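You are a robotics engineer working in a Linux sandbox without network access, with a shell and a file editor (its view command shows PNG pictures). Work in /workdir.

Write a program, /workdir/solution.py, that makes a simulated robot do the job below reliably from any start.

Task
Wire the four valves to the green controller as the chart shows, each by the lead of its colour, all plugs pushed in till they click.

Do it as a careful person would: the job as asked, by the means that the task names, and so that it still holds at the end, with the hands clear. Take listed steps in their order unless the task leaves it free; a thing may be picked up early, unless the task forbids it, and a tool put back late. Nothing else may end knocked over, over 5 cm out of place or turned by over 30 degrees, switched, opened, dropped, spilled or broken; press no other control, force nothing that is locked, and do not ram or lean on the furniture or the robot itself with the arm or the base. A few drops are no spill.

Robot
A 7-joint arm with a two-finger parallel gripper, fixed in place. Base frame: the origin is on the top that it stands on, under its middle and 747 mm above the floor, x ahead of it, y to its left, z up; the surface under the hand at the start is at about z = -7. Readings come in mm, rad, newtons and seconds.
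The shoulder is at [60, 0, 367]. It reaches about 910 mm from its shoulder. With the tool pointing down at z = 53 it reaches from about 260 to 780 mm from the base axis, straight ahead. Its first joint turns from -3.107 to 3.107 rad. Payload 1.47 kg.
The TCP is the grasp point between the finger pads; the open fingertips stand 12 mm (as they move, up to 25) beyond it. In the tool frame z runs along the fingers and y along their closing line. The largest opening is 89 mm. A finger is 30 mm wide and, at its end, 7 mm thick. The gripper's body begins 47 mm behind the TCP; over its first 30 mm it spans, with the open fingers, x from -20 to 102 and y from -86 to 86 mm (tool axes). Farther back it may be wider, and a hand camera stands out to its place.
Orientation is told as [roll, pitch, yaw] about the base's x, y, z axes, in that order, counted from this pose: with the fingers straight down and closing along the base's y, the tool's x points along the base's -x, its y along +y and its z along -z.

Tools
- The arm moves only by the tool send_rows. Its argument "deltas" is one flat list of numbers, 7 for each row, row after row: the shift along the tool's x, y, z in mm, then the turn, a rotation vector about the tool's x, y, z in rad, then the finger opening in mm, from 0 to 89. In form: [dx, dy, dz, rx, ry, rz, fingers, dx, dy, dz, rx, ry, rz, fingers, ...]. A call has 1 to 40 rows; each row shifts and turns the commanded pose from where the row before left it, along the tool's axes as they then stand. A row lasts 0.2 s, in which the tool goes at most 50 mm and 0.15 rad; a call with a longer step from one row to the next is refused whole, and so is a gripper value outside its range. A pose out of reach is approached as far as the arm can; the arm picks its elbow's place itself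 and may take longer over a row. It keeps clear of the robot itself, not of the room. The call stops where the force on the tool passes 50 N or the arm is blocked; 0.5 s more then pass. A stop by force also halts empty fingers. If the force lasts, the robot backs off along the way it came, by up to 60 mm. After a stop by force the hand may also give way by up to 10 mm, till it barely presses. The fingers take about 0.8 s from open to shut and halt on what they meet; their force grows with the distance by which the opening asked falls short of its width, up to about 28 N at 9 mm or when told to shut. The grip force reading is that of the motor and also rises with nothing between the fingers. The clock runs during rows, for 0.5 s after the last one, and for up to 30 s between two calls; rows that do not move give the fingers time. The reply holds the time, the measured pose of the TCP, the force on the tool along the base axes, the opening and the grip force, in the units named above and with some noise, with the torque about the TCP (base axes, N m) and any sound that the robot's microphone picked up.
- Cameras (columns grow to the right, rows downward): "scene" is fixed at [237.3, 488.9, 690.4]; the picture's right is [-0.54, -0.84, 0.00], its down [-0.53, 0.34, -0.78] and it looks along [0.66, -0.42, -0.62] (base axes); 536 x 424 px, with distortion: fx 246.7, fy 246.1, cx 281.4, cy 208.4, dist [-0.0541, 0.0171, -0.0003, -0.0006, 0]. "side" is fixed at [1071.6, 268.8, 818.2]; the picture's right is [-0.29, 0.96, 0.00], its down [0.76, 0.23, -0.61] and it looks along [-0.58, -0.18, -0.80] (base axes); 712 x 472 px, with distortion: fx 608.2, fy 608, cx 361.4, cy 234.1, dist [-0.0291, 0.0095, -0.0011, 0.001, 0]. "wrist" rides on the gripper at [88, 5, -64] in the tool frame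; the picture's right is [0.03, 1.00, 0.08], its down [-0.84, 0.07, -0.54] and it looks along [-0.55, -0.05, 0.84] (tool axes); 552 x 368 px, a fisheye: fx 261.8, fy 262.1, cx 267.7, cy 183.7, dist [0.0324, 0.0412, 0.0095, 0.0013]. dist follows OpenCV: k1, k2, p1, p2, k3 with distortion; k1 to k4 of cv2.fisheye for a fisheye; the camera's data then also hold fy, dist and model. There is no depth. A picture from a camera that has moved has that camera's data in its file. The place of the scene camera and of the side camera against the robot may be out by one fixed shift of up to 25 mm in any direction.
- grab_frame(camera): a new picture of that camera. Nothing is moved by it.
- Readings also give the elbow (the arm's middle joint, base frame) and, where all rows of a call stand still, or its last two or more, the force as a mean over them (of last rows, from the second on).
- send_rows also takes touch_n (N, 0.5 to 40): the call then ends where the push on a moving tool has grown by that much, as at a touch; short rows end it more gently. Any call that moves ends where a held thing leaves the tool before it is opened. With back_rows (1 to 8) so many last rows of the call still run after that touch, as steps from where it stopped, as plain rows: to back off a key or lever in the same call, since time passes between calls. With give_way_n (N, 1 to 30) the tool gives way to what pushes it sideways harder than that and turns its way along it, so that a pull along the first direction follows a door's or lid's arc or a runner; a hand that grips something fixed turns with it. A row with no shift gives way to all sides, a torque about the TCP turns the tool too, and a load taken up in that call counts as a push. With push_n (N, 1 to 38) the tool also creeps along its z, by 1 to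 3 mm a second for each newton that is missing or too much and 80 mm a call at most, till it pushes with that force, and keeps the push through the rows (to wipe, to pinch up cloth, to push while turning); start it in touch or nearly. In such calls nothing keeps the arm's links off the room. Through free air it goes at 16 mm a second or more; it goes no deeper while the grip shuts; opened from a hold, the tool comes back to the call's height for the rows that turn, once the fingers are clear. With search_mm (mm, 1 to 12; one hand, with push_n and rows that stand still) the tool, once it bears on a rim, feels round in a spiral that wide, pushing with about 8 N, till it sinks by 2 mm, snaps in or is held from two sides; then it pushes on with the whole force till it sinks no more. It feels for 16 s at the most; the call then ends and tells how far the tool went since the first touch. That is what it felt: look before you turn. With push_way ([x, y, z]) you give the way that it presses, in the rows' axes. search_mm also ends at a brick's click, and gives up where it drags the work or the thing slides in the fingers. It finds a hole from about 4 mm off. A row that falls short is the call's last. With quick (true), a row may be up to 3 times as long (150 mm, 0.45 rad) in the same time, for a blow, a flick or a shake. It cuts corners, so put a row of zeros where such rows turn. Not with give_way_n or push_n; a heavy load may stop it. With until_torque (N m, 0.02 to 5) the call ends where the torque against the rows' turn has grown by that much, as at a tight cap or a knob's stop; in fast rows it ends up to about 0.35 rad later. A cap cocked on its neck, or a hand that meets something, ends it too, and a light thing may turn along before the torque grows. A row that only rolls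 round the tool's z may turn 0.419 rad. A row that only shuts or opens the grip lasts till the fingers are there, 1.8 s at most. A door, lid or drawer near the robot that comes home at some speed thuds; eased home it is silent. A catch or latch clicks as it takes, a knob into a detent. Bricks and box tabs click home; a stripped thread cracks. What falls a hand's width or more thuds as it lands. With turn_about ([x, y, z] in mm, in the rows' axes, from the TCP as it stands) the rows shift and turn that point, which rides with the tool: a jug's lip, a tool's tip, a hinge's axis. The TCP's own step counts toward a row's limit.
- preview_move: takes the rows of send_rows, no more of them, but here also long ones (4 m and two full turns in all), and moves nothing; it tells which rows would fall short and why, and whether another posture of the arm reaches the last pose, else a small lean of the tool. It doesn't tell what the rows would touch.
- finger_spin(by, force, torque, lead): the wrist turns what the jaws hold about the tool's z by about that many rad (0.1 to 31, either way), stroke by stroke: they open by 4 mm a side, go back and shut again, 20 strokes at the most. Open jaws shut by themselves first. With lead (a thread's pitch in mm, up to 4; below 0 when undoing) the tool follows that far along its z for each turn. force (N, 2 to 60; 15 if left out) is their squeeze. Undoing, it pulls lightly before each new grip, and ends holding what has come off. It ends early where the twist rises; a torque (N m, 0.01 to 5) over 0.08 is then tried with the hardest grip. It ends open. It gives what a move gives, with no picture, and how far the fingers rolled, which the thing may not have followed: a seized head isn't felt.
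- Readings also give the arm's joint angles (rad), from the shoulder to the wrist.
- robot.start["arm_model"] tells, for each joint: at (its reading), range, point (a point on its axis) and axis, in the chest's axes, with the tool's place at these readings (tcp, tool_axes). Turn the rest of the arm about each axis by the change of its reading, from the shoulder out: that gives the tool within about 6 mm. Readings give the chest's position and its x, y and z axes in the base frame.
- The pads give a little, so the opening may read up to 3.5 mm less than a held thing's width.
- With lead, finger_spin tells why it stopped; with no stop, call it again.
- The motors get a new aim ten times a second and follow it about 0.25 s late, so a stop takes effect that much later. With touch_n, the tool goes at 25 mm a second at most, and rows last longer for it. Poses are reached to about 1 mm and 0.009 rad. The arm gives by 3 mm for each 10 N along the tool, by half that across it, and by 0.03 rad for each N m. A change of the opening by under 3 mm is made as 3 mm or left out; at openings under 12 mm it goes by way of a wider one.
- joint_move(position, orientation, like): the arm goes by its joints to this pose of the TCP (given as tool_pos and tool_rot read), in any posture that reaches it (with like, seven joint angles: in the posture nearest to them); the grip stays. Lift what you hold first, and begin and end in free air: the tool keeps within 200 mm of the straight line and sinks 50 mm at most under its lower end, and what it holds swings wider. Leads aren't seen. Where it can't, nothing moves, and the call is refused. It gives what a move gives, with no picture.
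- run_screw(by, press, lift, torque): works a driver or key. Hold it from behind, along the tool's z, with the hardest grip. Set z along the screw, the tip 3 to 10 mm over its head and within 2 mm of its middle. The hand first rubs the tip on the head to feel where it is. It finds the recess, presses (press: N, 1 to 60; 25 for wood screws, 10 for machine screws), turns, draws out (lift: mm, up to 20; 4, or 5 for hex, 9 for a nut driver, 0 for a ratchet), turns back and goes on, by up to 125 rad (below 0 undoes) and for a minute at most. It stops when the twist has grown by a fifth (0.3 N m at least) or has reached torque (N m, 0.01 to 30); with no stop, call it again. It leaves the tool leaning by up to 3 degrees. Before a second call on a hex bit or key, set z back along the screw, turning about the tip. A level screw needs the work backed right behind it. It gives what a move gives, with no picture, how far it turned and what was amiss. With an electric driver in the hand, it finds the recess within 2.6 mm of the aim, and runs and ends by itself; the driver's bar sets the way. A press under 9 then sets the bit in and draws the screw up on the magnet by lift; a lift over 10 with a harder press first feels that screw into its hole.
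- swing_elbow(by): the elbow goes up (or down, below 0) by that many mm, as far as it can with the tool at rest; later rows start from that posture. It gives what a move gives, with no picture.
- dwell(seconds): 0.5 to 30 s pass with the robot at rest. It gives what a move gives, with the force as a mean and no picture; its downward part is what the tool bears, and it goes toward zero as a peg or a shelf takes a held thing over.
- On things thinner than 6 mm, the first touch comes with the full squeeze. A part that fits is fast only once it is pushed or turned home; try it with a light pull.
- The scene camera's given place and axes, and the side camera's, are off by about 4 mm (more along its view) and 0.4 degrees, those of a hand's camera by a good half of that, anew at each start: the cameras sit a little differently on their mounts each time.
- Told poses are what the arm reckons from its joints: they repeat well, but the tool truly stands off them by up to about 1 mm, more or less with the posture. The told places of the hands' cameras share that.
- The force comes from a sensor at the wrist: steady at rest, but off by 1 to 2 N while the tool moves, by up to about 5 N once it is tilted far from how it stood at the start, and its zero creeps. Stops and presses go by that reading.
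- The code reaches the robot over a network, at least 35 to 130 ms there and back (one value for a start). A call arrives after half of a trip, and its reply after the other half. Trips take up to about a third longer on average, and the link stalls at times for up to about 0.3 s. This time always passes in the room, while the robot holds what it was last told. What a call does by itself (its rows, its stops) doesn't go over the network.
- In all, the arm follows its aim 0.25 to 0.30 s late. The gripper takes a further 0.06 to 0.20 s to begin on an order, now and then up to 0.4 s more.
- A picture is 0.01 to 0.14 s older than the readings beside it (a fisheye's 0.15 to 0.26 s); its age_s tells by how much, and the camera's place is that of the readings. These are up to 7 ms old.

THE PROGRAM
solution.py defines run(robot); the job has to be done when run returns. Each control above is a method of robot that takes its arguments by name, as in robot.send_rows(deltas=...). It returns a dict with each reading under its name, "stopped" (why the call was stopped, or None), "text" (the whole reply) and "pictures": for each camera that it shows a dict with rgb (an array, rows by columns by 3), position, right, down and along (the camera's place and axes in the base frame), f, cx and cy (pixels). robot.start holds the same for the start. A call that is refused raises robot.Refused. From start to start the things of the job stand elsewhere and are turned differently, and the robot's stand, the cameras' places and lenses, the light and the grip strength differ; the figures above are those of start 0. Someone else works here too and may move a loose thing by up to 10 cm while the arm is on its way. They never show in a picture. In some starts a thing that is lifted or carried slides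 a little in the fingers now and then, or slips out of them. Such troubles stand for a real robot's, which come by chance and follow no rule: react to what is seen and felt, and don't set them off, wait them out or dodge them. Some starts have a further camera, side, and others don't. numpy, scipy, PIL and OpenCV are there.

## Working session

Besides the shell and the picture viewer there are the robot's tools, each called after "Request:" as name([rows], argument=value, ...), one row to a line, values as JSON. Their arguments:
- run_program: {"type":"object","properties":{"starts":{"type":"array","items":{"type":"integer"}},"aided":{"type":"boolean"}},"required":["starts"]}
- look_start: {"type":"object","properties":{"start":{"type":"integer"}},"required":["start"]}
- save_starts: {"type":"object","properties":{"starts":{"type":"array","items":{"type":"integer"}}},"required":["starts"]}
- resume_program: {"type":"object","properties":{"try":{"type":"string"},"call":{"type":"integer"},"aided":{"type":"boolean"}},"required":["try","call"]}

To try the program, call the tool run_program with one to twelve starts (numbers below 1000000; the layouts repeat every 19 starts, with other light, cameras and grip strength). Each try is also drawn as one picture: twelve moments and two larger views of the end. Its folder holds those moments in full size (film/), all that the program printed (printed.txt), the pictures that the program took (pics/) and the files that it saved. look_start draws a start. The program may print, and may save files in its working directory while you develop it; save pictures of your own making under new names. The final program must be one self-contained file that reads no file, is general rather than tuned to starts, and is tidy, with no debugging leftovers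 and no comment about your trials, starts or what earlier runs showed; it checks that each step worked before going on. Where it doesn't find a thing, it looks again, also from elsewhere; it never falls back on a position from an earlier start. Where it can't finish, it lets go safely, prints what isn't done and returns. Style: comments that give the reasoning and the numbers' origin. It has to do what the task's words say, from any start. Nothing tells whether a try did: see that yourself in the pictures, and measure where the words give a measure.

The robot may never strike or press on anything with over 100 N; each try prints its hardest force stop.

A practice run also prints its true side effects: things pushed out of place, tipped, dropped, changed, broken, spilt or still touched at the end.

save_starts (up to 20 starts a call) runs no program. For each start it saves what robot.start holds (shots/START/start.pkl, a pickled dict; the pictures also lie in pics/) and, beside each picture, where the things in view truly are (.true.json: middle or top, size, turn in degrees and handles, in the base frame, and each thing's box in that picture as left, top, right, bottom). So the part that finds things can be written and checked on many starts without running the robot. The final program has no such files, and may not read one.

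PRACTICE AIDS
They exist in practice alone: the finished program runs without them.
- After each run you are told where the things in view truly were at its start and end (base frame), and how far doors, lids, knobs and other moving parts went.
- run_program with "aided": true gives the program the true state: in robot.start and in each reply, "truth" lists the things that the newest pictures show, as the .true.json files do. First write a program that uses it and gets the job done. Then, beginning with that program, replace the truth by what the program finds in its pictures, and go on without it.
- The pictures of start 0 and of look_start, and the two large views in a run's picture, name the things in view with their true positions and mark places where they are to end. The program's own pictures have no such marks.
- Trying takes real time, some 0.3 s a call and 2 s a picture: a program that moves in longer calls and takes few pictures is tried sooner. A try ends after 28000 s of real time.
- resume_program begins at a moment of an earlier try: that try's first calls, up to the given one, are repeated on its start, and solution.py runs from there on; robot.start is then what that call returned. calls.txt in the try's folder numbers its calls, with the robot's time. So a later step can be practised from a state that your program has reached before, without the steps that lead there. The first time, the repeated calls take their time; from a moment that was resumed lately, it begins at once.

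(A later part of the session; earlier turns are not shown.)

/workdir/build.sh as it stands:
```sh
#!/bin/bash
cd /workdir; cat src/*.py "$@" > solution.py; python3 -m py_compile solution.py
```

```bash
cd /workdir && cat src/h_job.py
```

```text
# --------------------------------------------------------------------- job

SNAG = 5.0            # a carried lead pulls with under 1 N, and the reading strays by about 2
GRIP_HOLDS = 28.0     # at more, a plug slides between the pads
HARDEST_PUSH = 42.0   # push fits take up to about 35 N
RELEASED = 21.0       # an opening that frees a plug and still keeps off its neighbours
# How to feel for a socket: degrees to tip the plug and mm to go aside.  The pads centre a plug sideways, but
# the cord's weight may have tipped it between them, and 6 degrees move the pin's end by 3 mm.
PROBES = ((0, 0), (-6, 0), (6, 0), (-12, 0), (12, 0), (-3, 2.6), (-3, -2.6), (3, -2.6), (3, 2.6))
MOST_ROUNDS = 80      # of looking and acting; eight are the least
PATIENCE = 24         # rounds without a click, after which the job is given up


def backed_off(seat, by=60.0):
    """Drawn back along the fingers, till a seated plug's cord is out from between them."""
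    return seat.shifted(-by * seat.axes[:, 2])


class Job:
    def __init__(self, robot):
        self.arm = Arm(robot)
        self.board = self.chart = self.wiring = None
        self.table_heights = []   # as seen, and as felt at each grasp
        self.clicked = set()    # sockets whose plug has clicked and has been seen there since
        self.way_back = []      # poses that lead to where the held thing was taken
        self.way_out = []       # and those that lead up from there
        self.stalled = 0        # rounds since the last click
        self.tried = defaultdict(list)   # by colour, the places where a plug was to be laid in these rounds
        self.misses = dict.fromkeys(COLOURS, 0)   # grasps of its plug since that was last laid out

    # ---- looking

    def over_board(self, along, outward, up, turn, lean):
        return Pose(self.board.point(along, outward, up), self.board.heading + deg(turn), deg(lean))

    def look_from(self, *where):
        pose = self.over_board(*where)
        while slack(pose) < 25:
            pose = pose.shifted(5 * unit((SHOULDER - pose.place) * FLAT))
        self.arm.feel(pose)   # a view from short of there serves as well
        return self.arm.look()

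    def untwist(self, pose):
        """Elbow up and wrist straight: from there the hand can turn furthest both ways."""
        self.arm.swing(pose, [0.0, 0.0, 0.0, 2.0, 0.0, 1.2, -np.pi / 2])

    def measure_board(self):
        arm = self.arm
        arm.go(arm.pose.shifted((400 - arm.place[2]) * UP))
        for place in ([480.0, 120, 380], [480.0, 220, 380], [540.0, 40, 380], [420.0, 160, 320]):
            self.untwist(Pose(np.array(place), np.pi / 2, deg(8)))
            rough = find_socket_pattern(arm.look())
            if rough is None:
                continue
            self.board = Board(rough)
            # The hand turns and leans widely, which sets the camera's own error apart from the sockets' places.
            views = [self.look_from(*where) for where in (
                (190, -55, 140, 0, 15), (0, -55, 140, 0, 15), (-160, -40, 140, 0, 12), (-150, 0, 160, 20, -25),
                (120, 0, 160, 20, -25), (160, -20, 160, 70, 20), (-40, 0, 160, -70, 5))]
            try:
                sockets, arm.mount_error = fit_sockets(views, rough)
            except Trouble as trouble:
                print(trouble)
                continue
            self.board = Board(sockets)
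            self.table_heights = [self.board.origin[2]]
            return views
        raise Trouble("the valve board was not found")

    def chart_views(self):
        """Views that show the chart, one after the other."""
        for along, outward in ((30, -150), (130, -170), (-70, -170), (30, -60)):
            view = self.look_from(along, outward, 250, 0, -50)
            chart = find_chart(view, self.board.origin[2])
            if chart:
                self.chart = chart
                yield view
        raise Trouble("the chart could not be read")

    def read_chart(self, board_views):
        for view in self.chart_views():
            try:
                return read_wiring(self.chart, view, self.board, board_views)
            except Trouble as trouble:
                print(trouble)

    def survey(self):
        self.arm.opening = OPEN
        start = self.over_board(80, -150, 250, 0, 0)
        self.arm.feel(start)
        self.untwist(start)
        views = [self.look_from(along, outward, 250, 0, 25)
                 for along, outward in ((-110, -150), (-170, -300), (220, -300), (130, -150))]
        if not self.chart.still_there(views):
            next(self.chart_views())
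        self.arm.go(start)
        scene = Scene(views, self.board, self.chart, np.median(self.table_heights))
        if any(len(scene.loose[colour]) < len(self.open_sockets(colour)) for colour in COLOURS):
            # A finger or a cord hides a plug.  With the hand turned towards either end they hide other places.
            views += [self.look_from(along, outward, 250, turn, 35) for along, outward, turn in (
                (-30, -200, 70), (-110, -290, 70), (170, -290, -70), (70, -200, -70))]
            self.arm.go(start)
            self.untwist(start)
            scene = Scene(views, self.board, self.chart, np.median(self.table_heights))
        return scene

    def plugs_seen(self):
        """For each socket, how much of a plug of the right colour is seen to stand in it, from the labels' side."""
        self.arm.go(self.over_board(0, -60, 250, 0, 0))
        views = [self.look_from(along, 20, 210, 20, -30) for along in (-210, -140, -20, 110)]
        self.arm.go(self.over_board(0, -100, 280, 0, 0))
        shares = {}
        for colour, sockets in self.wiring.items():
            for index in sockets:
                body = self.board.sockets[index] + np.outer(np.arange(2.0, PLUG_LENGTH - 3), UP)[None]
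                shares[index] = np.mean([view.sample(body, view.colours[colour]) > PLUG_COLOUR
                                         for view in views if view.shows(body).all()] or 0)
        return shares

    # ---- taking hold and letting go

    def reaches(self, grasp, *then):
        return self.arm.can_go(replace(self.arm.pose, heading=grasp.heading), *grasp.way_out[::-1], grasp.pose, *then)

    def approach(self, grasp):
        """Come down with shut fingers, so that no loop of cord gets between them, and look."""
        _, hover, gate = grasp.way_out
        self.arm.opening = 0.0
        # Turned first, while the elbow is still ahead of the shoulder; else the first joint winds up to its limit.
        self.arm.go(replace(self.arm.pose, heading=gate.heading), gate)
        self.arm.go(hover, step=15)
        return self.arm.look()

    def close_on(self, scene, grasp):
        """Feel down to the table, come off it again, and shut."""
        arm = self.arm
        self.way_out = grasp.way_out
        arm.go(grasp.way_out[0], touch=SNAG)
        arm.fingers(grasp.opening)
        if not arm.feel(grasp.pose.shifted(5 * UP), grasp.pose.shifted(-3 * UP), touch=4, step=2):
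            early = arm.place[2] - grasp.pose.place[2]
            if early > CORD_WIDTH + 1:
                raise Trouble("a finger landed on something")
            if abs(grasp.corner[2] + early - scene.table) < CORD_WIDTH - 1:   # any more is a cord under a finger
                self.table_heights.append(grasp.corner[2] + early)
        arm.nudge(0.8 * UP)
        self.way_back = [arm.pose.shifted(3 * UP)]
        arm.fingers(0)

    def carry(self, *poses):
        for pose in poses:
            self.arm.go(pose, touch=SNAG)
            self.way_back.insert(0, pose)

    def let_go(self):
        """Lay down what is still held where it was taken, and lift the hand clear."""
        arm = self.arm
        if self.way_back and arm.width > 1:
            arm.feel(*self.way_back, touch=2 * SNAG)
        arm.fingers(max(arm.opening, arm.width + 6, 16))
        if self.way_out and np.linalg.norm((arm.place - self.way_out[0].place) * FLAT) < 10:
            arm.feel(*(pose for pose in self.way_out[:2] if pose.place[2] > arm.place[2]), touch=SNAG)
        self.way_back, self.way_out = [], []
        if arm.place[2] < 170:
            above = arm.pose.shifted(30 * UP)
            arm.feel(above, Pose(within_reach(arm.place, 200), above.heading, 0.0), touch=2 * SNAG)

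    def take_plug(self, scene, plug, grasp):
        """Take the plug, and tell how it sits in the tool frame."""
        arm = self.arm
        view = self.approach(grasp)
        outline = outline_at(view, plug.colour, plug.middle)
        if outline is None:
            raise Trouble(f"the {plug.colour} plug is no longer where it was seen")
        middle = view.at_height(view.pixel(view.origin + outline.ray), plug.middle[2])
        normal, aside = np.cross(outline.ray, outline.way), np.cross(UP, plug.way)
        way = unit(plug.way - (plug.way @ normal) / (aside @ normal) * aside)   # swung round into the outline's plane
        if np.linalg.norm(middle - plug.middle) > 8 or way @ plug.way < 0.96:
            raise Trouble(f"the {plug.colour} plug has moved")
        self.close_on(scene, scene.plug_grasp(Plug(plug.colour, middle, way), grasp.lean, grasp.opening, grasp.side))
        if abs(arm.width - 2 * scene.radius) > 1.5:
            raise Trouble(f"the fingers closed to {arm.width:.1f} mm, which is not just a plug")
        middle = middle + (np.median(self.table_heights) - scene.table) * UP
        return Plug(plug.colour, (middle - arm.place) @ arm.axes * [1, 0, 1], unit(way @ arm.axes * [1, 0, 1]))

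    def look_at_held(self, held):
        """The held plug, moved along itself to where the camera sees it."""
        arm, scale = self.arm, self.board.scale
        view = arm.look()
        face = face_ahead(view, Plug(held.colour, arm.place + arm.axes @ held.middle, arm.axes @ held.way),
                          PLUG_WIDTH * scale / 2)
        if face is None or abs(face - PLUG_LENGTH * scale / 2) > 7 or arm.width < PLUG_WIDTH * scale - 2:
            raise Trouble(f"the {held.colour} plug has slipped in the fingers")
        return replace(held, middle=held.middle + (face - PLUG_LENGTH * scale / 2) * held.way)

    # ---- moving a plug to a better place

    def lay_ways(self, scene, holds, other_end, choosy):
        """Grasps on the cord, each with a way that lifts the plug, swings it over a free place and draws it out there."""
        for hold in holds:
            grasps = list(scene.cord_grasps(hold, choosy))
            layings = scene.best_layings(hold, other_end, self.tried[hold.plug.colour]) if grasps else []
            hanging = min(hold.length, 160)   # lifted any higher, the cord would swing its other plug round
            lift = (20 + 0.7 * hanging) * UP
            for grasp in grasps:
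                for laying in layings:
                    drop = Grasp(laying.place, grasp.heading + laying.turn, grasp.lean / 2, grasp.opening)
                    poses = [grasp.pose.shifted(np.maximum(lift - (hold.place[2] - scene.table) * UP, 0)),
                             drop.pose.shifted(lift + 0.5 * hanging * unit(laying.plug.middle - laying.place)), drop.pose]
                    if scene.has_room(drop) and all(scene.clearance(pose, CORD_WIDTH) > 4
                                                    for pose in steps_through(poses, 20.0, 0.2)):
                        yield hold, laying, grasp, poses, drop
                        break

    def lay_out(self, scene, holds, other_end, choosy):
        arm = self.arm
        for hold, laying, grasp, poses, drop in self.lay_ways(scene, holds, other_end, choosy):
            if self.reaches(grasp, *poses):
                break
        else:
            return False
        colour, steps = hold.plug.colour, np.arange(-4.0, 5)
        self.tried[colour].append(laying.plug.middle)
        view = self.approach(grasp)
        if view.sample(grid(hold.place, EAST, NORTH, steps, steps), view.colours[colour]).max() < PLUG_COLOUR:
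            raise Trouble(f"the {colour} cord is no longer where it was seen")
        self.close_on(scene, grasp)
        if not 1 < arm.width < 1.4 * CORD_WIDTH:
            raise Trouble(f"the fingers closed to {arm.width:.1f} mm, which is not one cord")
        self.carry(*poses[:2], drop.pose.shifted(20 * UP))
        arm.feel(drop.pose, touch=3)   # a plug that hangs close to the fingers meets the table before them
        self.way_back, self.way_out = [], drop.way_out
        self.let_go()
        return True

    # ---- plugging in

    def way_to_socket(self, held, grasp, index):
        """The pose in which the held plug's face rests on the socket, and the way to above it."""
        arm, board = self.arm, self.board
        socket, gate = board.sockets[index], grasp.way_out[2]
        face = held.middle + held.way * PLUG_LENGTH * board.scale / 2
        stage = within_reach(socket - 120 * board.outward, 225)   # the loops of finished leads stand up to 130 high
        # A wrist that has rolled over to lean far out has to roll back as it rights itself; one that has not, must not.
        early = deg([35, 0] if arm.joints[4] > 1.5 else [0, 35])
        for turn, first in itertools.product(deg([0, 20, 35, 50, -20]), early):
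            seat = Pose(socket, board.heading + turn, -np.arctan2(held.way[0], held.way[2]))
            seat = seat.shifted(-seat.axes @ face)
            way = [Pose(gate.place - 40 * UP, gate.heading + first, grasp.lean / 3), Pose(stage, seat.heading, 0.0),
                   seat.shifted(30 * UP)]
            if arm.can_go(*way, seat.shifted(-10 * UP), backed_off(seat, 70)):
                return seat, way
        raise Trouble("no way to the socket was found")

    def press(self, goal, gripped):
        """Push straight down, step by step, and ease off again.  Tells where the plug is: home, part way or on the rim."""
        arm = self.arm
        rest, clicks, outcome = arm.force, arm.clicks, "part way"
        loads, heights = [], []

        def centring():
            """Under load the arm strays sideways.  A gripped plug tells that as a force, 1 N for each 0.15 mm."""
            return (0.15 * (arm.force - rest) if gripped else 0.8 * (goal - arm.place)) * FLAT

        for _ in range(30):
            load, off = arm.force[2] - rest[2], arm.place - goal
            loads.append(max([load, *loads]))
            heights.append(off[2])
            sunk = np.interp(4.0, loads, heights) - off[2]
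            if arm.clicks > clicks:
                arm.nudge(-1.5 * UP)   # the click comes just before the bottom
                outcome = "home"
            elif gripped and load > 10 and sunk < min(0.14 * (load - 5), 2.5):
                outcome = "on the rim"   # in a socket it sinks by about 0.25 mm for each newton
            elif not gripped and load > HARDEST_PUSH and off[2] < 0.8:
                outcome = "home"   # it had clicked unheard: before its click a plug stands 2 to 3 mm higher
            if outcome != "part way" or load > (GRIP_HOLDS if gripped else HARDEST_PUSH) or off[2] < -2:
                break
            arm.nudge(centring() - 1.5 * UP)
        for _ in range(5):
            if arm.force[2] - rest[2] > 4:
                arm.nudge(centring() + 0.35 * (arm.force[2] - rest[2]) * UP)
        return outcome

    def insert(self, index, seat):
        """Push the held plug in; True if it clicks.  The socket takes a pin that is up to 2 mm off, else feel around."""
        arm = self.arm
        between_pads = self.board.sockets[index] + 20 * UP
        for tip, aside in PROBES:
            goal = seat.tipped(deg(tip), between_pads).shifted(aside * seat.axes[:, 1])
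            if goal.lean < deg(-60):   # the camera would near the table
                continue
            above = goal.shifted((PIN_LENGTH + 6) * UP)
            arm.go(above, touch=SNAG)
            arm.feel(goal.shifted((PIN_LENGTH + 1) * UP), touch=2, step=2)
            outcome = self.press(goal.place, gripped=True)
            if outcome == "home" or (outcome == "part way" and self.pin_is_caught()):
                return outcome == "home"
            arm.go(above, step=5)
        raise Trouble("the pin does not go into the socket")

    def pin_is_caught(self):
        """A pin in its socket resists to both sides.  One that does not would fall among the valves if it were let go."""
        arm, forces = self.arm, []
        aside = arm.axes[:, 1]
        for shift in (1.5, -3.0, 1.5):
            arm.nudge(shift * aside)
            forces.append(arm.force @ aside)
        return forces[1] - forces[0] > 5

    def press_by_shoulder(self, index, heading):
        """With the fingertips on the plug's back, either side of its cord, the push does not hang on friction."""
        arm = self.arm
        goal = Pose(self.board.sockets[index] + (PLUG_LENGTH * self.board.scale + FINGER_REACH) * UP, heading, 0.0)
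        arm.go(goal.shifted((PIN_LENGTH + 2) * UP), touch=SNAG)
        arm.fingers(CORD_WIDTH + 2)
        outcome = self.press(goal.place, gripped=False)
        arm.nudge(2 * UP)
        arm.fingers(RELEASED)
        return outcome == "home"

    def finish_plug(self, index, seat, home):
        """Let go of a plug that stands in its socket, press it home if it is not, and draw the hand away."""
        arm = self.arm
        self.way_back = []
        arm.fingers(RELEASED)
        if home or any(self.press_by_shoulder(index, seat.heading) for _ in range(2)):
            self.clicked.add(index)
        arm.go(backed_off(seat), touch=SNAG)
        arm.go(Pose(within_reach(arm.place, 240), seat.heading, 0.0), step=15)
        if index not in self.clicked:
            raise Trouble("the plug did not click")

    def plug_in(self, scene, plug, grasp, index):
        held = self.take_plug(scene, plug, grasp)
        self.carry(*grasp.way_out[:2])
        held = self.look_at_held(held)
        seat, way = self.way_to_socket(held, grasp, index)
        self.carry(*way)
        seat = seat.shifted(seat.axes @ (held.middle - self.look_at_held(held).middle))   # it may have slid on the way
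        self.finish_plug(index, seat, self.insert(index, seat))

    def press_again(self, index):
        """Go back to a plug that stands in its socket but has not clicked."""
        seat = Pose(self.board.sockets[index] + PLUG_LENGTH * UP, self.board.heading + deg(20), deg(-33))
        seat = seat.shifted(-FINGER_REACH * seat.axes[:, 2])
        self.arm.opening = RELEASED
        self.arm.go(Pose(within_reach(backed_off(seat).place, 240), seat.heading, 0.0))
        self.arm.go(backed_off(seat), seat, touch=SNAG)
        self.finish_plug(index, seat, False)

    # ---- the whole job

    def open_sockets(self, colour):
        return [index for index in self.wiring[colour] if index not in self.clicked]

    def pairs(self, scene, colour):
        """The lead's loose plugs, each with its socket; first the one that drags the other least."""
        board, sockets = self.board, self.open_sockets(colour)
        plugs = sorted(scene.loose[colour][:len(sockets)], key=lambda plug: plug.middle @ board.along)
        if len(plugs) < 2:
            return [(plug, min(sockets, key=lambda i: np.linalg.norm(board.sockets[i] - plug.middle))) for plug in plugs]
        spans = [np.linalg.norm(board.sockets[i] - other.middle) for i, other in zip(sockets, plugs[::-1])]
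        return [(plugs[i], sockets[i]) for i in np.argsort(spans)]

    def work_on(self, scene, colour):
        """Plug in one end of this lead, or lay it where that can be done.  False if it can't be taken anywhere."""
        pairs = self.pairs(scene, colour)
        ends = [plug for plug, _ in pairs] + [Plug(colour, self.board.sockets[i] + PLUG_LENGTH / 2 * UP, -UP, seated=True)
                                              for i in self.clicked.intersection(self.wiring[colour])]
        if len(ends) < 2 and self.misses[colour] < 2:
            seen = self.plugs_seen()
            index = max(self.open_sockets(colour), key=seen.get)
            if seen[index] > 0.8:   # a plug that lies there fills the place from one side only
                self.misses[colour] += 1
                self.press_again(index)
                self.misses[colour] = 0
                return True
        for choosy in (True, False) if self.stalled < 2 else (False,):
            for plug, index in pairs[:1] if choosy else pairs:
                # After two tries that came to nothing, the plug is laid anew.
                grasps = scene.plug_grasps(plug, choosy) if self.misses[colour] < 2 else []
                for grasp in filter(self.reaches, grasps):
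                    self.misses[colour] += 1
                    self.plug_in(scene, plug, grasp, index)
                    self.misses[colour] = 0
                    return True
                self.misses[colour] = 0
                other_end = next((end for end in ends if end is not plug), None)
                if self.lay_out(scene, scene.holds_behind(plug, choosy), other_end, choosy):
                    return True
        # A plug that is hidden or shut in is drawn out by the cord, which is followed from its other end.
        return any(self.lay_out(scene, scene.holds_beyond(end), end, False) for end in ends[-1:])

    def do(self):
        self.wiring = self.read_chart(self.measure_board())
        order = []
        for _ in range(MOST_ROUNDS):
            before = len(self.clicked)
            try:
                scene = self.survey()
                # Finished leads loop out over the table, so the plugs that lie nearest to the board go first.
                order = order or sorted(COLOURS, key=lambda colour: min(
                    (self.board.distance(plug.middle) for plug in scene.loose[colour]), default=np.inf))
                # A lead that gives trouble for four rounds waits for the next, which may be in its way.
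                for colour in np.roll(list(filter(self.open_sockets, order)), -(self.stalled // 4)).tolist():
                    if self.work_on(scene, colour):
                        break
                    print(f"The {colour} lead can't be taken as it lies.")
            except Trouble as trouble:
                print(f"Looking again: {trouble}.")
                self.let_go()
            self.stalled += 1
            if len(self.clicked) > before:
                self.stalled = 0
                self.tried.clear()
            if len(self.clicked) == len(self.board.sockets):
                self.clicked = {index for index, share in self.plugs_seen().items() if share > 0.3}   # cords hide parts
            if len(self.clicked) == len(self.board.sockets) or self.stalled == PATIENCE:
                return

    def report(self):
        left = [colour for colour in COLOURS if self.wiring is None or self.open_sockets(colour)]
        print(f"Not done: these leads are not plugged in at both ends: {', '.join(left)}." if left else
              "Done: all eight plugs have clicked and are seen in their sockets.")


def run(robot):
    job = Job(robot)
    try:
        job.do()
    except (Trouble, robot.Refused) as trouble:
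        print(f"Stopping: {trouble}.")
        job.let_go()
    job.report()
```

```bash
cd /workdir && cat src/a_geom.py src/b_arm.py
```

```text
"""Wire four valves to the controller as the chart shows.

The sockets face up and the plugs lie flat, so each plug has to be turned by a
right angle.  The hand takes it leaning far forward over its cord and then
leans back until the pin points down.  All measuring is done with the wrist
camera, whose mounting error is worked out from views of the eight sockets.

Lengths are in mm, forces in N, angles in rad; places are in the base frame.
"""
import itertools
from collections import defaultdict
from dataclasses import dataclass, replace

import cv2
import numpy as np
from scipy import ndimage
from scipy.optimize import least_squares, linear_sum_assignment
from scipy.spatial import cKDTree
from scipy.spatial.transform import Rotation

deg = np.radians
UP = np.array([0.0, 0.0, 1.0])
FLAT = 1 - UP                               # times a vector, its level part
FINGERS_DOWN = np.diag([-1.0, 1.0, -1.0])   # the tool's axes at roll = pitch = yaw = 0
COLOURS = ("red", "yellow", "green", "blue")


class Trouble(Exception):
    """A step did not have the effect that it should have had."""


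# ---------------------------------------------------------------- geometry

def unit(v):
    v = np.asarray(v, float)
    return v / np.linalg.norm(v, axis=-1, keepdims=True)


def level(heading):
    """The level unit vector with this heading."""
    return np.array([np.cos(heading), np.sin(heading), 0.0])


def heading_of(v):
    return float(np.arctan2(v[1], v[0]))


def wrap(angle):
    return (angle + np.pi) % (2 * np.pi) - np.pi


def rotation(vector):
    return cv2.Rodrigues(np.asarray(vector, float))[0]


def turn_of(matrix):
    return Rotation.from_matrix(matrix).as_rotvec()


@dataclass
class Pose:
    """The TCP's place, with the camera towards `heading` and the fingers leaning that way from straight down."""
    place: np.ndarray
    heading: float   # not wrapped, so that it also tells which way round the wrist turns
    lean: float

    @property
    def axes(self):
        ahead = level(self.heading)
        z = ahead * np.sin(self.lean) - UP * np.cos(self.lean)
        x = ahead * np.cos(self.lean) + UP * np.sin(self.lean)
        return np.column_stack([x, np.cross(z, x), z])

    def shifted(self, by):
        return Pose(self.place + by, self.heading, self.lean)

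    def tipped(self, by, about):
        """Leaning that much more, with the point `about` kept in its place."""
        tipped = Pose(about, self.heading, self.lean + by)
        return tipped.shifted(tipped.axes @ ((self.place - about) @ self.axes))

    def steps_to(self, goal, mm, rad):
        """Even steps to another pose, none longer than given."""
        shift, turn, tip = goal.place - self.place, goal.heading - self.heading, goal.lean - self.lean
        count = int(np.ceil(max(np.linalg.norm(shift) / mm, np.hypot(turn, tip) / rad, 1)))
        return [Pose(self.place + part * shift, self.heading + part * turn, self.lean + part * tip)
                for part in np.arange(1, count + 1) / count]


def steps_through(poses, mm, rad):
    return [step for pose, goal in zip(poses, poses[1:]) for step in pose.steps_to(goal, mm, rad)]


def box_distance(points, boxes):
    """The distance of points from the nearest of some boxes, each given by its lowest and highest corner."""
    return np.min([np.linalg.norm(points - np.clip(points, low, high), axis=-1) for low, high in boxes], axis=0)


def grid(origin, across, along, cols, rows):
    """Points of a plane, laid out like the pixels of a picture."""
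    return origin + cols[None, :, None] * across + rows[:, None, None] * along


def meet(origins, rays):
    """The point nearest to all rays."""
    across = [np.eye(3) - np.outer(r, r) for r in rays]
    return np.linalg.lstsq(sum(across), sum(a @ o for a, o in zip(across, origins)), rcond=None)[0]


class View:
    """A wrist picture with the fisheye camera that took it."""

    def __init__(self, picture, tcp, tool_axes):
        self.rgb = np.asarray(picture["rgb"], np.float32)
        self.colours, self.brightness = colour_strengths(self.rgb)
        self.tcp, self.tool_axes = tcp, tool_axes
        self.told_origin = np.array(picture["position"], float)
        self.told_axes = np.column_stack([picture["right"], picture["down"], picture["along"]])
        self.origin, self.axes = self.told_origin, self.told_axes
        self.focal = np.array([picture["f"], picture["fy"]], float)
        self.middle = np.array([picture["cx"], picture["cy"]]) - 0.5   # counted from the first pixel's middle
        self.dist = np.array(picture["dist"], float)

    def remount(self, error):
        """Correct the told pose by the mounting error: a shift and a turn in the tool frame."""
        self.origin = self.told_origin + self.tool_axes @ error[:3]
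        self.axes = rotation(self.tool_axes @ error[3:]) @ self.told_axes
        return self

    def _bend(self, angle):
        return angle * np.polyval([*self.dist[::-1], 1.0], angle * angle)

    def pixel(self, points):
        local = (np.asarray(points, float) - self.origin) @ self.axes
        radius = np.hypot(local[..., 0], local[..., 1]) + 1e-9
        scale = self._bend(np.arctan2(radius, local[..., 2])) / radius
        return self.middle + self.focal * local[..., :2] * scale[..., None]

    def ray(self, pixels):
        flat = (np.asarray(pixels, float) - self.middle) / self.focal
        radius = np.linalg.norm(flat, axis=-1, keepdims=True) + 1e-9
        angles = np.linspace(0.0, 1.5, 600)
        angle = np.interp(radius, self._bend(angles), angles)
        return np.concatenate([flat / radius * np.sin(angle), np.cos(angle)], -1) @ self.axes.T

    def at_height(self, pixels, z):
        ray = self.ray(pixels)
        return self.origin + ray * ((z - self.origin[2]) / ray[..., 2])[..., None]

    def shows(self, points, margin=3):
        pixel = self.pixel(points)
        size = np.array(self.rgb.shape[1::-1])
        return np.all((pixel >= margin) & (pixel <= size - 1 - margin), axis=-1)

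    def open_fingers(self):
        """A mask of what the wide open fingers cover."""
        mask = np.zeros(self.rgb.shape[:2], np.uint8)
        for side in (-1, 1):
            corners = np.array(list(itertools.product((-15.5, 15.5), (44 * side, 53 * side), (12.5, -30))))
            pixels = self.pixel(self.tcp + corners @ self.tool_axes.T)
            cv2.fillConvexPoly(mask, cv2.convexHull(pixels.round().astype(np.int32)), 1)
        return mask

    def sample(self, points, image=None):
        """The picture (or an image made from it) at a grid of points in the room."""
        pixel = self.pixel(points).astype(np.float32)
        image = self.rgb if image is None else image
        return cv2.remap(image, pixel[..., 0], pixel[..., 1], cv2.INTER_LINEAR)


# --------------------------------------------------------------------- arm

ROW_MM, ROW_RAD, ROWS_A_CALL = 45.0, 0.13, 40   # just inside the limits of send_rows
OPEN = 89.0
SHOULDER = np.array([60.0, 0.0, 367.0])
WRIST_BACK, WRIST_ASIDE, ARM_LENGTH = 247.0, 76.0, 649.0   # from the TCP and from the shoulder, by the arm's model


def slack(pose):
    """How far the arm is from being straight.  An elbow that passes through straight does not come back by rows."""
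    x, y, z = (pose.place - SHOULDER) @ pose.axes
    return ARM_LENGTH - np.hypot(np.hypot(x, y) - WRIST_ASIDE, z - WRIST_BACK)


class Arm:
    """Moves to poses given in the base frame, and keeps the newest readings."""

    def __init__(self, robot):
        self.robot = robot
        self.mount_error = np.zeros(6)
        self.opening = OPEN
        self.clicks = 0
        self.pose = Pose(np.zeros(3), 0.0, 0.0)
        self._read(robot.start)

    def _read(self, reply, way=()):
        self.reply = reply
        self.place = np.array(reply["tool_pos"], float)
        self.axes = Rotation.from_euler("xyz", reply["tool_rot"]).as_matrix() @ FINGERS_DOWN
        self.force = np.array(reply.get("mean force", reply["ft_force"]), float)
        self.width = float(reply["gripper_width"])
        self.joints = np.array(reply["joint angles"], float)
        self.heard = " ".join(line for line in reply["text"].splitlines() if line.startswith("heard"))
        self.clicks += "snap" in self.heard or "click" in self.heard
        near = min(way, key=lambda pose: np.abs(pose.axes - self.axes).sum(), default=self.pose).heading
        heading = near + wrap(heading_of(np.cross(UP, self.axes[:, 1])) - near)
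        self.pose = Pose(self.place, heading, np.arctan2(self.axes[2, 0], -self.axes[2, 2]))

    def _rows(self, way):
        rows, place, axes = [], self.place, self.axes
        askew = turn_of(self.pose.axes.T @ axes)   # any sideways tilt is taken out bit by bit
        for pose in way:
            askew = askew * max(0.0, 1 - 0.015 / (np.linalg.norm(askew) + 1e-9))
            goal = pose.axes @ rotation(askew)
            rows.append([*(axes.T @ (pose.place - place)), *turn_of(axes.T @ goal), self.opening])
            place, axes = pose.place, goal
        return rows

    def _send(self, rows, way=(), touch=None):
        rows = rows + [[0.0] * 6 + [self.opening]] * 2   # the arm lags; two still rows also give a mean force
        options = {} if touch is None else {"touch_n": float(touch)}
        for first in range(0, len(rows), ROWS_A_CALL):
            deltas = np.ravel(rows[first:first + ROWS_A_CALL]).tolist()
            self._read(self.robot.send_rows(deltas=deltas, **options), way)
            if self.reply["stopped"]:
                return False
        return True

    def feel(self, *poses, touch=None, step=ROW_MM):
        """Go through these poses.  False where a touch or anything else stopped the tool."""
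        if any(slack(pose) < 7 for pose in poses):
            raise Trouble("that is out of reach")
        way = steps_through([self.pose, *poses], step, ROW_RAD)
        return self._send(self._rows(way), way, touch)

    def go(self, *poses, **how):
        if not self.feel(*poses, **how) or np.linalg.norm(self.place - poses[-1].place) > 10:
            raise Trouble(f"the hand did not get through ({self.reply['stopped']})")

    def nudge(self, shift):
        """Shift the commanded place, which under load is not the measured one."""
        self._send([[*(self.axes.T @ shift), 0.0, 0.0, 0.0, self.opening]])

    def fingers(self, opening):
        self.opening = min(float(opening), OPEN)
        self.nudge(np.zeros(3))

    def can_go(self, *poses):
        """The preview is asked in rows as fine as it takes: in long ones it may find a posture that the arm misses."""
        if min(map(slack, poses)) < 25:
            return False
        ways = (steps_through([self.pose, *poses], ROW_MM * times, ROW_RAD * times) for times in itertools.count(1))
        rows = self._rows(next(way for way in ways if len(way) <= ROWS_A_CALL))
        return "would fall short" not in self.robot.preview_move(deltas=np.ravel(rows).tolist())["text"]

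    def swing(self, pose, like):
        """Go by the joints into the posture nearest to `like`."""
        angles = Rotation.from_matrix(pose.axes @ FINGERS_DOWN).as_euler("xyz")
        try:
            self._read(self.robot.joint_move(position=pose.place.tolist(), orientation=angles.tolist(), like=like), [pose])
        except self.robot.Refused:
            self.go(pose)

    def look(self):
        self._read(self.robot.dwell(seconds=0.5))   # a picture is up to 0.26 s old, and the arm sways a little
        picture = self.robot.grab_frame(camera="wrist")["pictures"]["wrist"]
        return View(picture, self.place, self.axes).remount(self.mount_error)
```

```bash
cd /workdir && cat src/g_plan.py
```

```text
# ---------------------------------------------------------------- planning

# Boxes round the robot's foot, its stand and its first link.
STAND = np.array([[(-125, -125, -20), (125, 125, 60)], [(-200, -130, 60), (137, 215, 100)],
                  [(-10, -70, 100), (130, 70, 430)]])
CARRYING = 110.0   # a cord held up to this far from its plug carries it; from further back it drags it
FINGER_REACH, FINGER_HALF, FINGER_THICK = 25.0, 15.0, 7.0   # of nearly shut fingers, from the TCP


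def hand_balls(pose, opening):
    """Middles and radii of balls that fill the hand and wrist, as measured in pictures of the robot."""
    pad = opening / 2
    side = [(x, pad + 3.5, z, 4) for x in (-11.5, 0, 11.5) for z in (21.5, 12, 0, -12)]
    side += [(x, pad + y, z, r) for x in (-7, 7) for y, z, r in ((8, -5, 6), (11, -21, 9), (26, -36, 10), (38, -46, 12))]
    side += [(0, 32, -64, 22)]
    balls = side + [(x, -y, z, r) for x, y, z, r in side]
    balls += [(0, 0, -62, 22), (0, 0, -100, 42), (0, 0, -140, 42), (0, 0, -190, 48), (-38, 0, -118, 26),
              (55, 0, -90, 20), (95, 0, -78, 32), (0, 0, -WRIST_BACK, 60)]
    # The arm picks its own posture.  Only while the fingers point away from the robot may the wrist hang low.
    away = pose.axes[:, 2] @ ((pose.place - SHOULDER) * FLAT) > 0
    balls += [(WRIST_ASIDE * np.cos(a), WRIST_ASIDE * np.sin(a), -WRIST_BACK, 50)
              for a in deg(np.arange(-180, 180, 45) if away else np.arange(-90, 91, 45))]
    balls = np.array(balls)
    return pose.place + balls[:, :3] @ pose.axes.T, balls[:, 3]


def within_reach(place, z):
    """The nearest place at this height that the upright hand reaches with ease (its limits are 200 and 720 mm)."""
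    out = (place - SHOULDER) * FLAT
    return SHOULDER * FLAT + unit(out) * np.clip(np.linalg.norm(out), 290, 620) + z * UP


def untwisted(heading):
    """This heading, counted the short way round from the board.  A plug that keeps to that leaves its cord untwisted."""
    return np.pi / 2 + wrap(heading - np.pi / 2)


@dataclass
class Grasp:
    corner: np.ndarray   # where the fingers' lowest edge comes
    heading: float
    lean: float
    opening: float
    side: int = 0        # along the closing line, from where the hand comes and to where it leaves
    clear: float = 18.0  # the height at which it does so: just over a lying plug

    @property
    def pose(self):
        pose = Pose(self.corner, self.heading, self.lean)
        return pose.shifted(-pose.axes @ [-FINGER_HALF * np.sign(self.lean), 0, FINGER_REACH])

    @property
    def way_out(self):
        """Just clear; aside, so that the camera sees past the fingers; upright above all cords."""
        pose = self.pose
        gate = within_reach(pose.place - 130 * np.sin(self.lean) * level(self.heading), max(pose.place[2] + 60, 190))
        return [pose.shifted(self.clear * UP), pose.shifted(55 * UP + 40 * self.side * pose.axes[:, 1]),
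                Pose(gate, self.heading, 0.0)]


@dataclass
class Hold:
    """A place on a cord by which a plug can be moved."""
    place: np.ndarray
    way: np.ndarray   # of the cord there, towards the plug
    length: float     # of the cord from there to the plug
    plug: Plug


@dataclass
class Laying:
    """Where to put a hold down, by how much to turn it, and how the plug should then lie."""
    place: np.ndarray
    turn: float
    plug: Plug


class Scene:
    """What one round of views shows of the leads, and the grasps that this allows."""

    def __init__(self, views, board, chart, table):
        self.board, self.chart, self.table = board, chart, table
        self.radius = PLUG_WIDTH * board.scale / 2
        self.loose, self.cords = {}, {}
        for view in views:
            chart.blank_out(view)
        for colour in COLOURS:
            cord = trace_cord(views, colour, table)
            self.cords[colour] = cord[board.distance(cord) > 4] if colour == "green" else cord   # the board is partly green
            self.loose[colour] = [self._settled(plug) for plug in find_plugs(views, colour, board) if self._is_loose(plug)][:2]

    def _is_loose(self, plug):
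        """Not in a socket; and, anywhere but on the bare table, told from other coloured things by its cord."""
        if np.linalg.norm(self.board.sockets + PLUG_LENGTH / 2 * UP - plug.middle, axis=1).min() < 20:
            return False
        if self.board.distance(plug.middle) > 2 and plug.middle[2] < self.table + PLUG_WIDTH:
            return True
        cord_start = plug.middle - (PLUG_LENGTH + BOOT_LENGTH) * plug.way
        return np.sum(np.linalg.norm(self.cords[plug.colour] - cord_start, axis=1) < 12) > 5

    def _settled(self, plug):
        """Height is seen to 4 mm and pitch to 0.06 rad.  Within that, a plug lies flat, or has one end on the table."""
        way = plug.way if abs(plug.way[2]) > 0.06 else unit(plug.way * FLAT)
        raised = plug.middle[2] - self.table - self.radius * np.hypot(*way[:2]) - PLUG_LENGTH / 2 * abs(way[2])
        return Plug(plug.colour, plug.middle - (raised if raised < 4 else 1) * UP, way)

    def others(self, colour):
        """Points on the other leads, the flanks of their plugs included."""
        points = [self.cords[other] for other in COLOURS if other != colour]
        points += [grid(plug.middle, plug.way, np.cross(UP, plug.way), np.arange(-18.0, 19, 3),
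                        np.arange(-5.0, 6, 2.5)).reshape(-1, 3)
                   for other in COLOURS if other != colour for plug in self.loose[other]]
        return np.vstack(points)

    def clearance(self, pose, opening):
        """The hand's distance from all that is hard."""
        middles, radii = hand_balls(pose, opening)
        plugs = [(socket - 10, socket + [10, 10, 50]) for socket in self.board.sockets]
        return np.min(np.min([self.board.distance(middles), box_distance(middles, [*STAND, *plugs]),
                              self.chart.distance(middles) - 8], axis=0) - radii)   # the chart is known to 7 mm

    def has_room(self, grasp):
        return (self.clearance(grasp.pose, grasp.opening) > 2 and
                all(self.clearance(pose, PLUG_WIDTH) > 4 for pose in steps_through(grasp.way_out, 20.0, 0.2)))

    def brushes_loop(self, grasp, colour):
        """Whether the hand would meet a finished lead: these stand out from the board in loops, well off the table."""
        points = self.others(colour)
        loops = cKDTree(points[points[:, 2] > self.table + 25])
        balls = (hand_balls(pose, PLUG_WIDTH) for pose in steps_through([grasp.pose, *grasp.way_out], 20.0, 0.2))
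        return any(loops.query_ball_point(middles, radii, return_length=True).max() > 5 for middles, radii in balls)

    def jaws_clear(self, grasp, colour):
        """Whether the fingers would neither land on nor close over another lead, or another part of this one."""
        pose, own = grasp.pose, self.cords[colour]
        own = own[np.abs((own - pose.place) @ pose.axes[:, 1]) > self.radius]
        points = np.vstack([self.others(colour), own]) - pose.place
        local = (points - np.arange(0.0, 19, 6)[:, None, None] * UP) @ pose.axes
        reach = np.array([FINGER_HALF, grasp.opening / 2 + FINGER_THICK, FINGER_REACH]) + CORD_WIDTH / 2
        return (np.all(np.abs(local) < reach, axis=2) & (local[..., 2] > -10)).any(0).sum() < 3

    def usable(self, grasps, colour, choosy):
        for grasp in grasps:
            away = -1 if grasp.pose.axes[:, 1] @ self.board.outward > 0 else 1
            sides = (replace(grasp, side=side) for side in (away, -away) if self.jaws_clear(grasp, colour))
            yield from itertools.islice((g for g in sides if self.has_room(g)
                                         and not (choosy and self.brushes_loop(g, colour))), 1)

    def plug_grasp(self, plug, lean, opening, side=0):
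        """The fingers' leading corner stays 2.5 mm behind the plug's face, or it would land on the socket first."""
        slant = np.pi / 2 - lean + np.arcsin(plug.way[2])
        back = 2 * FINGER_HALF * np.sin(slant) + 2.5 - PLUG_LENGTH * self.board.scale / 2
        return Grasp(plug.middle - back * plug.way - self.radius * UP, untwisted(heading_of(plug.way)), lean, opening, side)

    def plug_grasps(self, plug, choosy):
        """Grasps from which the plug can go straight into a socket.  At over 57 degrees the wrist nears the table."""
        pitch = np.arcsin(plug.way[2])
        leans = deg([57, 50, 43]) + min(pitch, 0) if -0.6 < pitch < 0.25 else []
        return self.usable((self.plug_grasp(plug, lean, 2 * self.radius + play) for lean in leans for play in (12, 7)),
                           plug.colour, choosy)

    def follow_cord(self, colour, place, way):
        """Step along a cord: the places on it, each with the way onward and the length up to there."""
        cord, length = self.cords[colour], 0.0
        while length < LEAD_LENGTH:
            far = np.linalg.norm(cord - place, axis=1)
            onward = (far > 10) & (far < 60) & ((cord - place) @ way > 0.4 * far)   # also across a gap
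            if not onward.any():
                return
            nearest = cord[onward][far[onward].argmin()]
            further = np.median(cord[onward & (np.linalg.norm(cord - nearest, axis=1) < 9)], axis=0)
            length += np.linalg.norm(further - place)
            place, way = further, unit(further - place)
            yield place, way, length

    def holds_behind(self, plug, choosy):
        """Holds on the cord behind a plug, the nearest first."""
        boot = PLUG_LENGTH / 2 + BOOT_LENGTH
        return [Hold(place, -way, boot + length, plug)
                for place, way, length in self.follow_cord(plug.colour, plug.middle - boot * plug.way, -plug.way)
                if FINGER_HALF < length < (CARRYING if choosy else 300) - boot]

    def holds_beyond(self, end):
        """Holds for the lead's other plug, which is taken to lie where the cord is last seen."""
        cord, bend = self.cords[end.colour], end.middle - 40 * end.way
        if len(cord) == 0:
            return []
        # The arch over a seated plug is seldom traced, so the cord is picked up beyond it.
        way = -self.board.outward if end.seated else -end.way
        first = cord[np.linalg.norm(cord - bend - 50 * way, axis=1).argmin()]
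        before = 40 + np.linalg.norm(first - bend)
        steps = list(self.follow_cord(end.colour, first, unit(first - bend)))
        return [Hold(place, way, LEAD_LENGTH - before - length, Plug(end.colour, *steps[-1][:2]))
                for place, way, length in steps[:-2][::-1] if before + length > 180]

    def cord_grasps(self, hold, choosy):
        """Grasps across the cord, with the camera at either side; the leaning ones reach further."""
        corner = hold.place * FLAT + max(hold.place[2] - 12, self.table) * UP
        hands = deg([(0, 0), (180, 0), (0, 25), (180, -25), (0, 50)]) if abs(hold.way[2]) < 0.8 else []
        # A cord in the air is less well known, and it climbs across the fingers' width.
        opening, clear = (26.0, 45.0) if hold.place[2] > self.table + 15 else (16.0, 22.0)
        return self.usable((Grasp(corner, untwisted(heading_of(hold.way) + turn), lean, opening, clear=clear)
                            for turn, lean in hands), hold.plug.colour, choosy)

    def layings(self, hold):
        """What can be done with a hold, for places all over the table between the board and the chart."""
        plug, out = hold.plug, (hold.plug.middle - hold.place) * FLAT
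        for along, outward in itertools.product(range(-230, 280, 40), range(-140, -340, -20)):
            place = self.board.point(along, outward, 0) * FLAT + self.table * UP
            if hold.length > CARRYING:   # the plug trails behind
                way = unit((plug.middle - place) * FLAT)
                middle = place + np.linalg.norm(out) * way + self.radius * UP
                if (plug.middle - middle) @ way > 50:
                    yield Laying(place, wrap(heading_of(way) - heading_of(hold.way)), Plug(plug.colour, middle, way))
            elif abs(along) > 100:   # the short piece of cord keeps its bends; the plug is to point along the board
                way = np.sign(along) * self.board.along
                turn = untwisted(heading_of(way)) - untwisted(heading_of(plug.way))
                yield Laying(place - rotation(turn * UP) @ out, turn, Plug(plug.colour, place + self.radius * UP, way))

    def best_layings(self, hold, other_end, tried):
        """Those that leave the most room round the plug for the least moving, with the lead neither taut nor coiled."""
        others, rated = cKDTree(self.others(hold.plug.colour) * FLAT), []
        for laying in self.layings(hold):
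            plug = laying.plug
            grasp = self.plug_grasp(plug, deg(50), 26.0)
            room = self.clearance(grasp.pose, grasp.opening)
            if (room < 5 and hold.length <= CARRYING) or pulls_taut(hold, laying.place, other_end):
                continue
            free = others.query(plug.middle * FLAT - np.outer([0, 20, 40], plug.way))[0].min()
            span = np.linalg.norm(plug.middle - other_end.middle) if other_end and not other_end.seated else np.inf
            # All is reckoned in mm of moving.
            cost = (np.linalg.norm(plug.middle - hold.plug.middle) + 100 * abs(laying.turn) + 3 * max(0, 300 - span)
                    + 200 * self.brushes_loop(grasp, plug.colour) - 10 * min(free, 35) - 6 * min(room, 40)
                    + 2 * sum(max(0, 80 - np.linalg.norm(plug.middle - place)) for place in tried))
            rated.append((cost, laying))
        return [laying for _, laying in sorted(rated, key=lambda entry: entry[0])[:12]]


def pulls_taut(hold, place, other_end):
    """Whether the cord would tug at its seated end, from which it rises straight for 40 mm.  60 mm are kept to spare."""
    return (other_end is not None and other_end.seated
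            and np.linalg.norm(place - other_end.middle - 40 * UP) > LEAD_LENGTH - hold.length - 60)
```

```bash
cd /workdir && ./build.sh dev/quiet.py dev/debug.py && cat dev/quiet.py dev/debug.py dev/sum.sh dev/tr.sh
```

```text
import builtins, pickle
_log=open('log.txt','w') if __import__('os').getcwd()!='/workdir' else __import__('sys').stdout
def print(*a,**k): builtins.print(*a,file=_log,flush=True)
np.set_printoptions(suppress=True,precision=2,linewidth=200)

_n=[0]; _calls=open('trace.txt','w')
_read0=Arm._read
def _read(self,reply,way=()):
    _read0(self,reply,way)
    builtins.print(_n[0],reply.get('time_s'),self.place,np.degrees([self.pose.heading,self.pose.lean]).round(),'F',self.force,'w',self.width,'q',np.array(reply['joint angles']),reply.get('stopped'),self.heard,file=_calls,flush=True)
    if self.heard and 'snap' not in self.heard: print('  HEARD',self.heard)
Arm._read=_read
class _R:
    def __init__(s,r): s.r=r; s.start=r.start; s.Refused=r.Refused; s.last=None
    def __getattr__(s,k):
        def f(**a):
            _n[0]+=1; o=getattr(s.r,k)(**a)
            if k=='grab_frame': s.last=o
            if k=='preview_move': builtins.print(_n[0],'preview',o['text'][:200],file=_calls,flush=True)
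            return o
        return f
_look0=Arm.look; _k=[0]
def _look(self):
    v=_look0(self); o=self.robot.last; _k[0]+=1; v.k=_k[0]
    P=dict(o['pictures']['wrist']); P['rgb']=np.asarray(P['rgb'],np.uint8)
    pickle.dump(dict(P=P,R=self.axes,p=self.place,e=self.mount_error,truth=o.get('truth'),call=_n[0]),open(f'v{_k[0]:03d}.pkl','wb'))
    s=''
    for t in o.get('truth') or []:
        l=(np.array(t['centre'])-self.place)@self.axes if 'centre' in t else None
        if t['name'].endswith('plug') and np.linalg.norm(l)<55: s+=f" true {t['name']} {l.round(1)} tilt {t.get('tilt')}"
    if self.opening<80 or _k[0]>9: print(f'    [v{_k[0]} call {_n[0]}]'+s)
    return v
Arm.look=_look
_sv=Job.survey
def _survey(self,*a):
    pickle.dump(dict(S=self.board.sockets,e=self.arm.mount_error,chart=self.chart.__dict__,wiring=self.wiring),open('job.pkl','wb'))
    print('SURVEY call',_n[0],'t',self.arm.reply['time_s'],sorted(self.clicked)); sc=_sv(self,*a)
    print('  loose',{c[0]:[(*p.middle.round().astype(int).tolist(),round(np.degrees(heading_of(p.way)))) for p in P] for c,P in sc.loose.items()})
    return sc
Job.survey=_survey
def _wrap(cls,name,pre=None,post=None):
    f=getattr(cls,name)
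    def g(self,*a,**k):
        if pre: pre(self,*a,**k)
        r=f(self,*a,**k)
        if post: post(self,r,*a,**k)
        return r
    setattr(cls,name,g)
_g=lambda g:f'{g.corner.round()} {np.degrees([g.heading,g.lean]).round()} {g.opening:.0f} {g.side}'
_wrap(Job,'plug_in',lambda s,sc,p,g,i:print('plug in',p.colour,i,p.middle.round(),_g(g)))
_wrap(Job,'lay_out',lambda s,sc,h,o,ch:print('lay?',h[0].plug.colour if h else None,len(h),ch),lambda s,r,*a:r and print('laid out',s.tried[a[1][0].plug.colour][-1].round()))
_wrap(Job,'approach',lambda s,g:print('  approach',_g(g)))
_wrap(Job,'close_on',None,lambda s,r,sc,g:print('  closed',_g(g),round(s.arm.place[2]-.8-g.pose.place[2],1),s.arm.width))
_wrap(Job,'look_at_held',None,lambda s,r,h:print('  in hand',r.middle-h.middle,s.arm.width,'centre',r.middle+4.5*s.board.scale*r.way))
_wrap(Job,'press_by_shoulder',lambda s,*a:print('  shoulder'))
_wrap(Job,'press_again',lambda s,i:print('press again',i))
_wrap(Job,'plugs_seen',None,lambda s,r:print('FILLED',np.array([r[i] for i in range(8)])))
_wrap(Job,'pin_is_caught',None,lambda s,r:print('free: caught',r,'call',_n[0]))
_pr=[None]
_wrap(Job,'press',lambda s,goal,gripped:_pr.__setitem__(0,(goal,s.arm.force)),lambda s,r,*a,**k:(_pr.__setitem__(0,None),print('  ->',r)))
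_wrap(Arm,'nudge',None,lambda s,r,sh:_pr[0] and sh[2]<0 and print('   push',s.place-_pr[0][0],s.force-_pr[0][1],s.width,s.heard))
_run0=run
def run(robot):
    try: _run0(_R(robot))
    except Exception:
        import traceback; print(traceback.format_exc())
#!/bin/bash
# short summary of runs
for d in /workdir/runs/$1*; do echo "== $(basename $d)"; grep -E "^(plug in|laid|Looking|Stopping|Done|Not done|The |  HEARD|  shoulder|Trace|FILLED|press again|  -> [op]|[A-Za-z]*Error|free)" $d/log.txt | sed -e 's/the commanded pose.*//' -e 's/the hand did not get through (stopped in//' -e 's/^plug in /+/' -e 's/^\(+[a-z]\)[a-z]* \([0-9]\) .*/\1\2/' -e 's/^laid out.*/lay/' -e "s/Looking again: /!/" -e "s/The \(.\).* lead can.t be taken as it lies./\1NOWAY/" -e "/^FILLED/s/, //g" -e "s/^FILLED.*/F/" -e "s/the force on the tool changed by as much as was asked/TOUCH/" -e "s/  HEARD heard: //" -e 's/^Done.*/Done/' -e 's/  -> //' -e 's/on the rim/rim/' -e 's/a finger landed on something./landed/' -e 's/ row [0-9]*: //' -e 's/the held thing left the tool; /LEFT/' -e 's/the fingers closed to \(.*\) mm, which is/\1/' | cut -c1-70 | uniq -c | awk '{n=$1; $1=""; sub(/^ +/,""); printf "%s%s|",$0,(n>1?"*"n:"")}'; echo; done
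#!/bin/bash
# tr.sh RUN FROM TO
awk -v a=$2 -v b=$3 '$1>=a && $1<=b' /workdir/runs/$1/trace.txt | sed -e 's/  */ /g' -e 's/\[ /[/g' -e 's/ None//' -e 's/the force on the tool changed by as much as was asked.*/TOUCH/' | cut -c1-190
```

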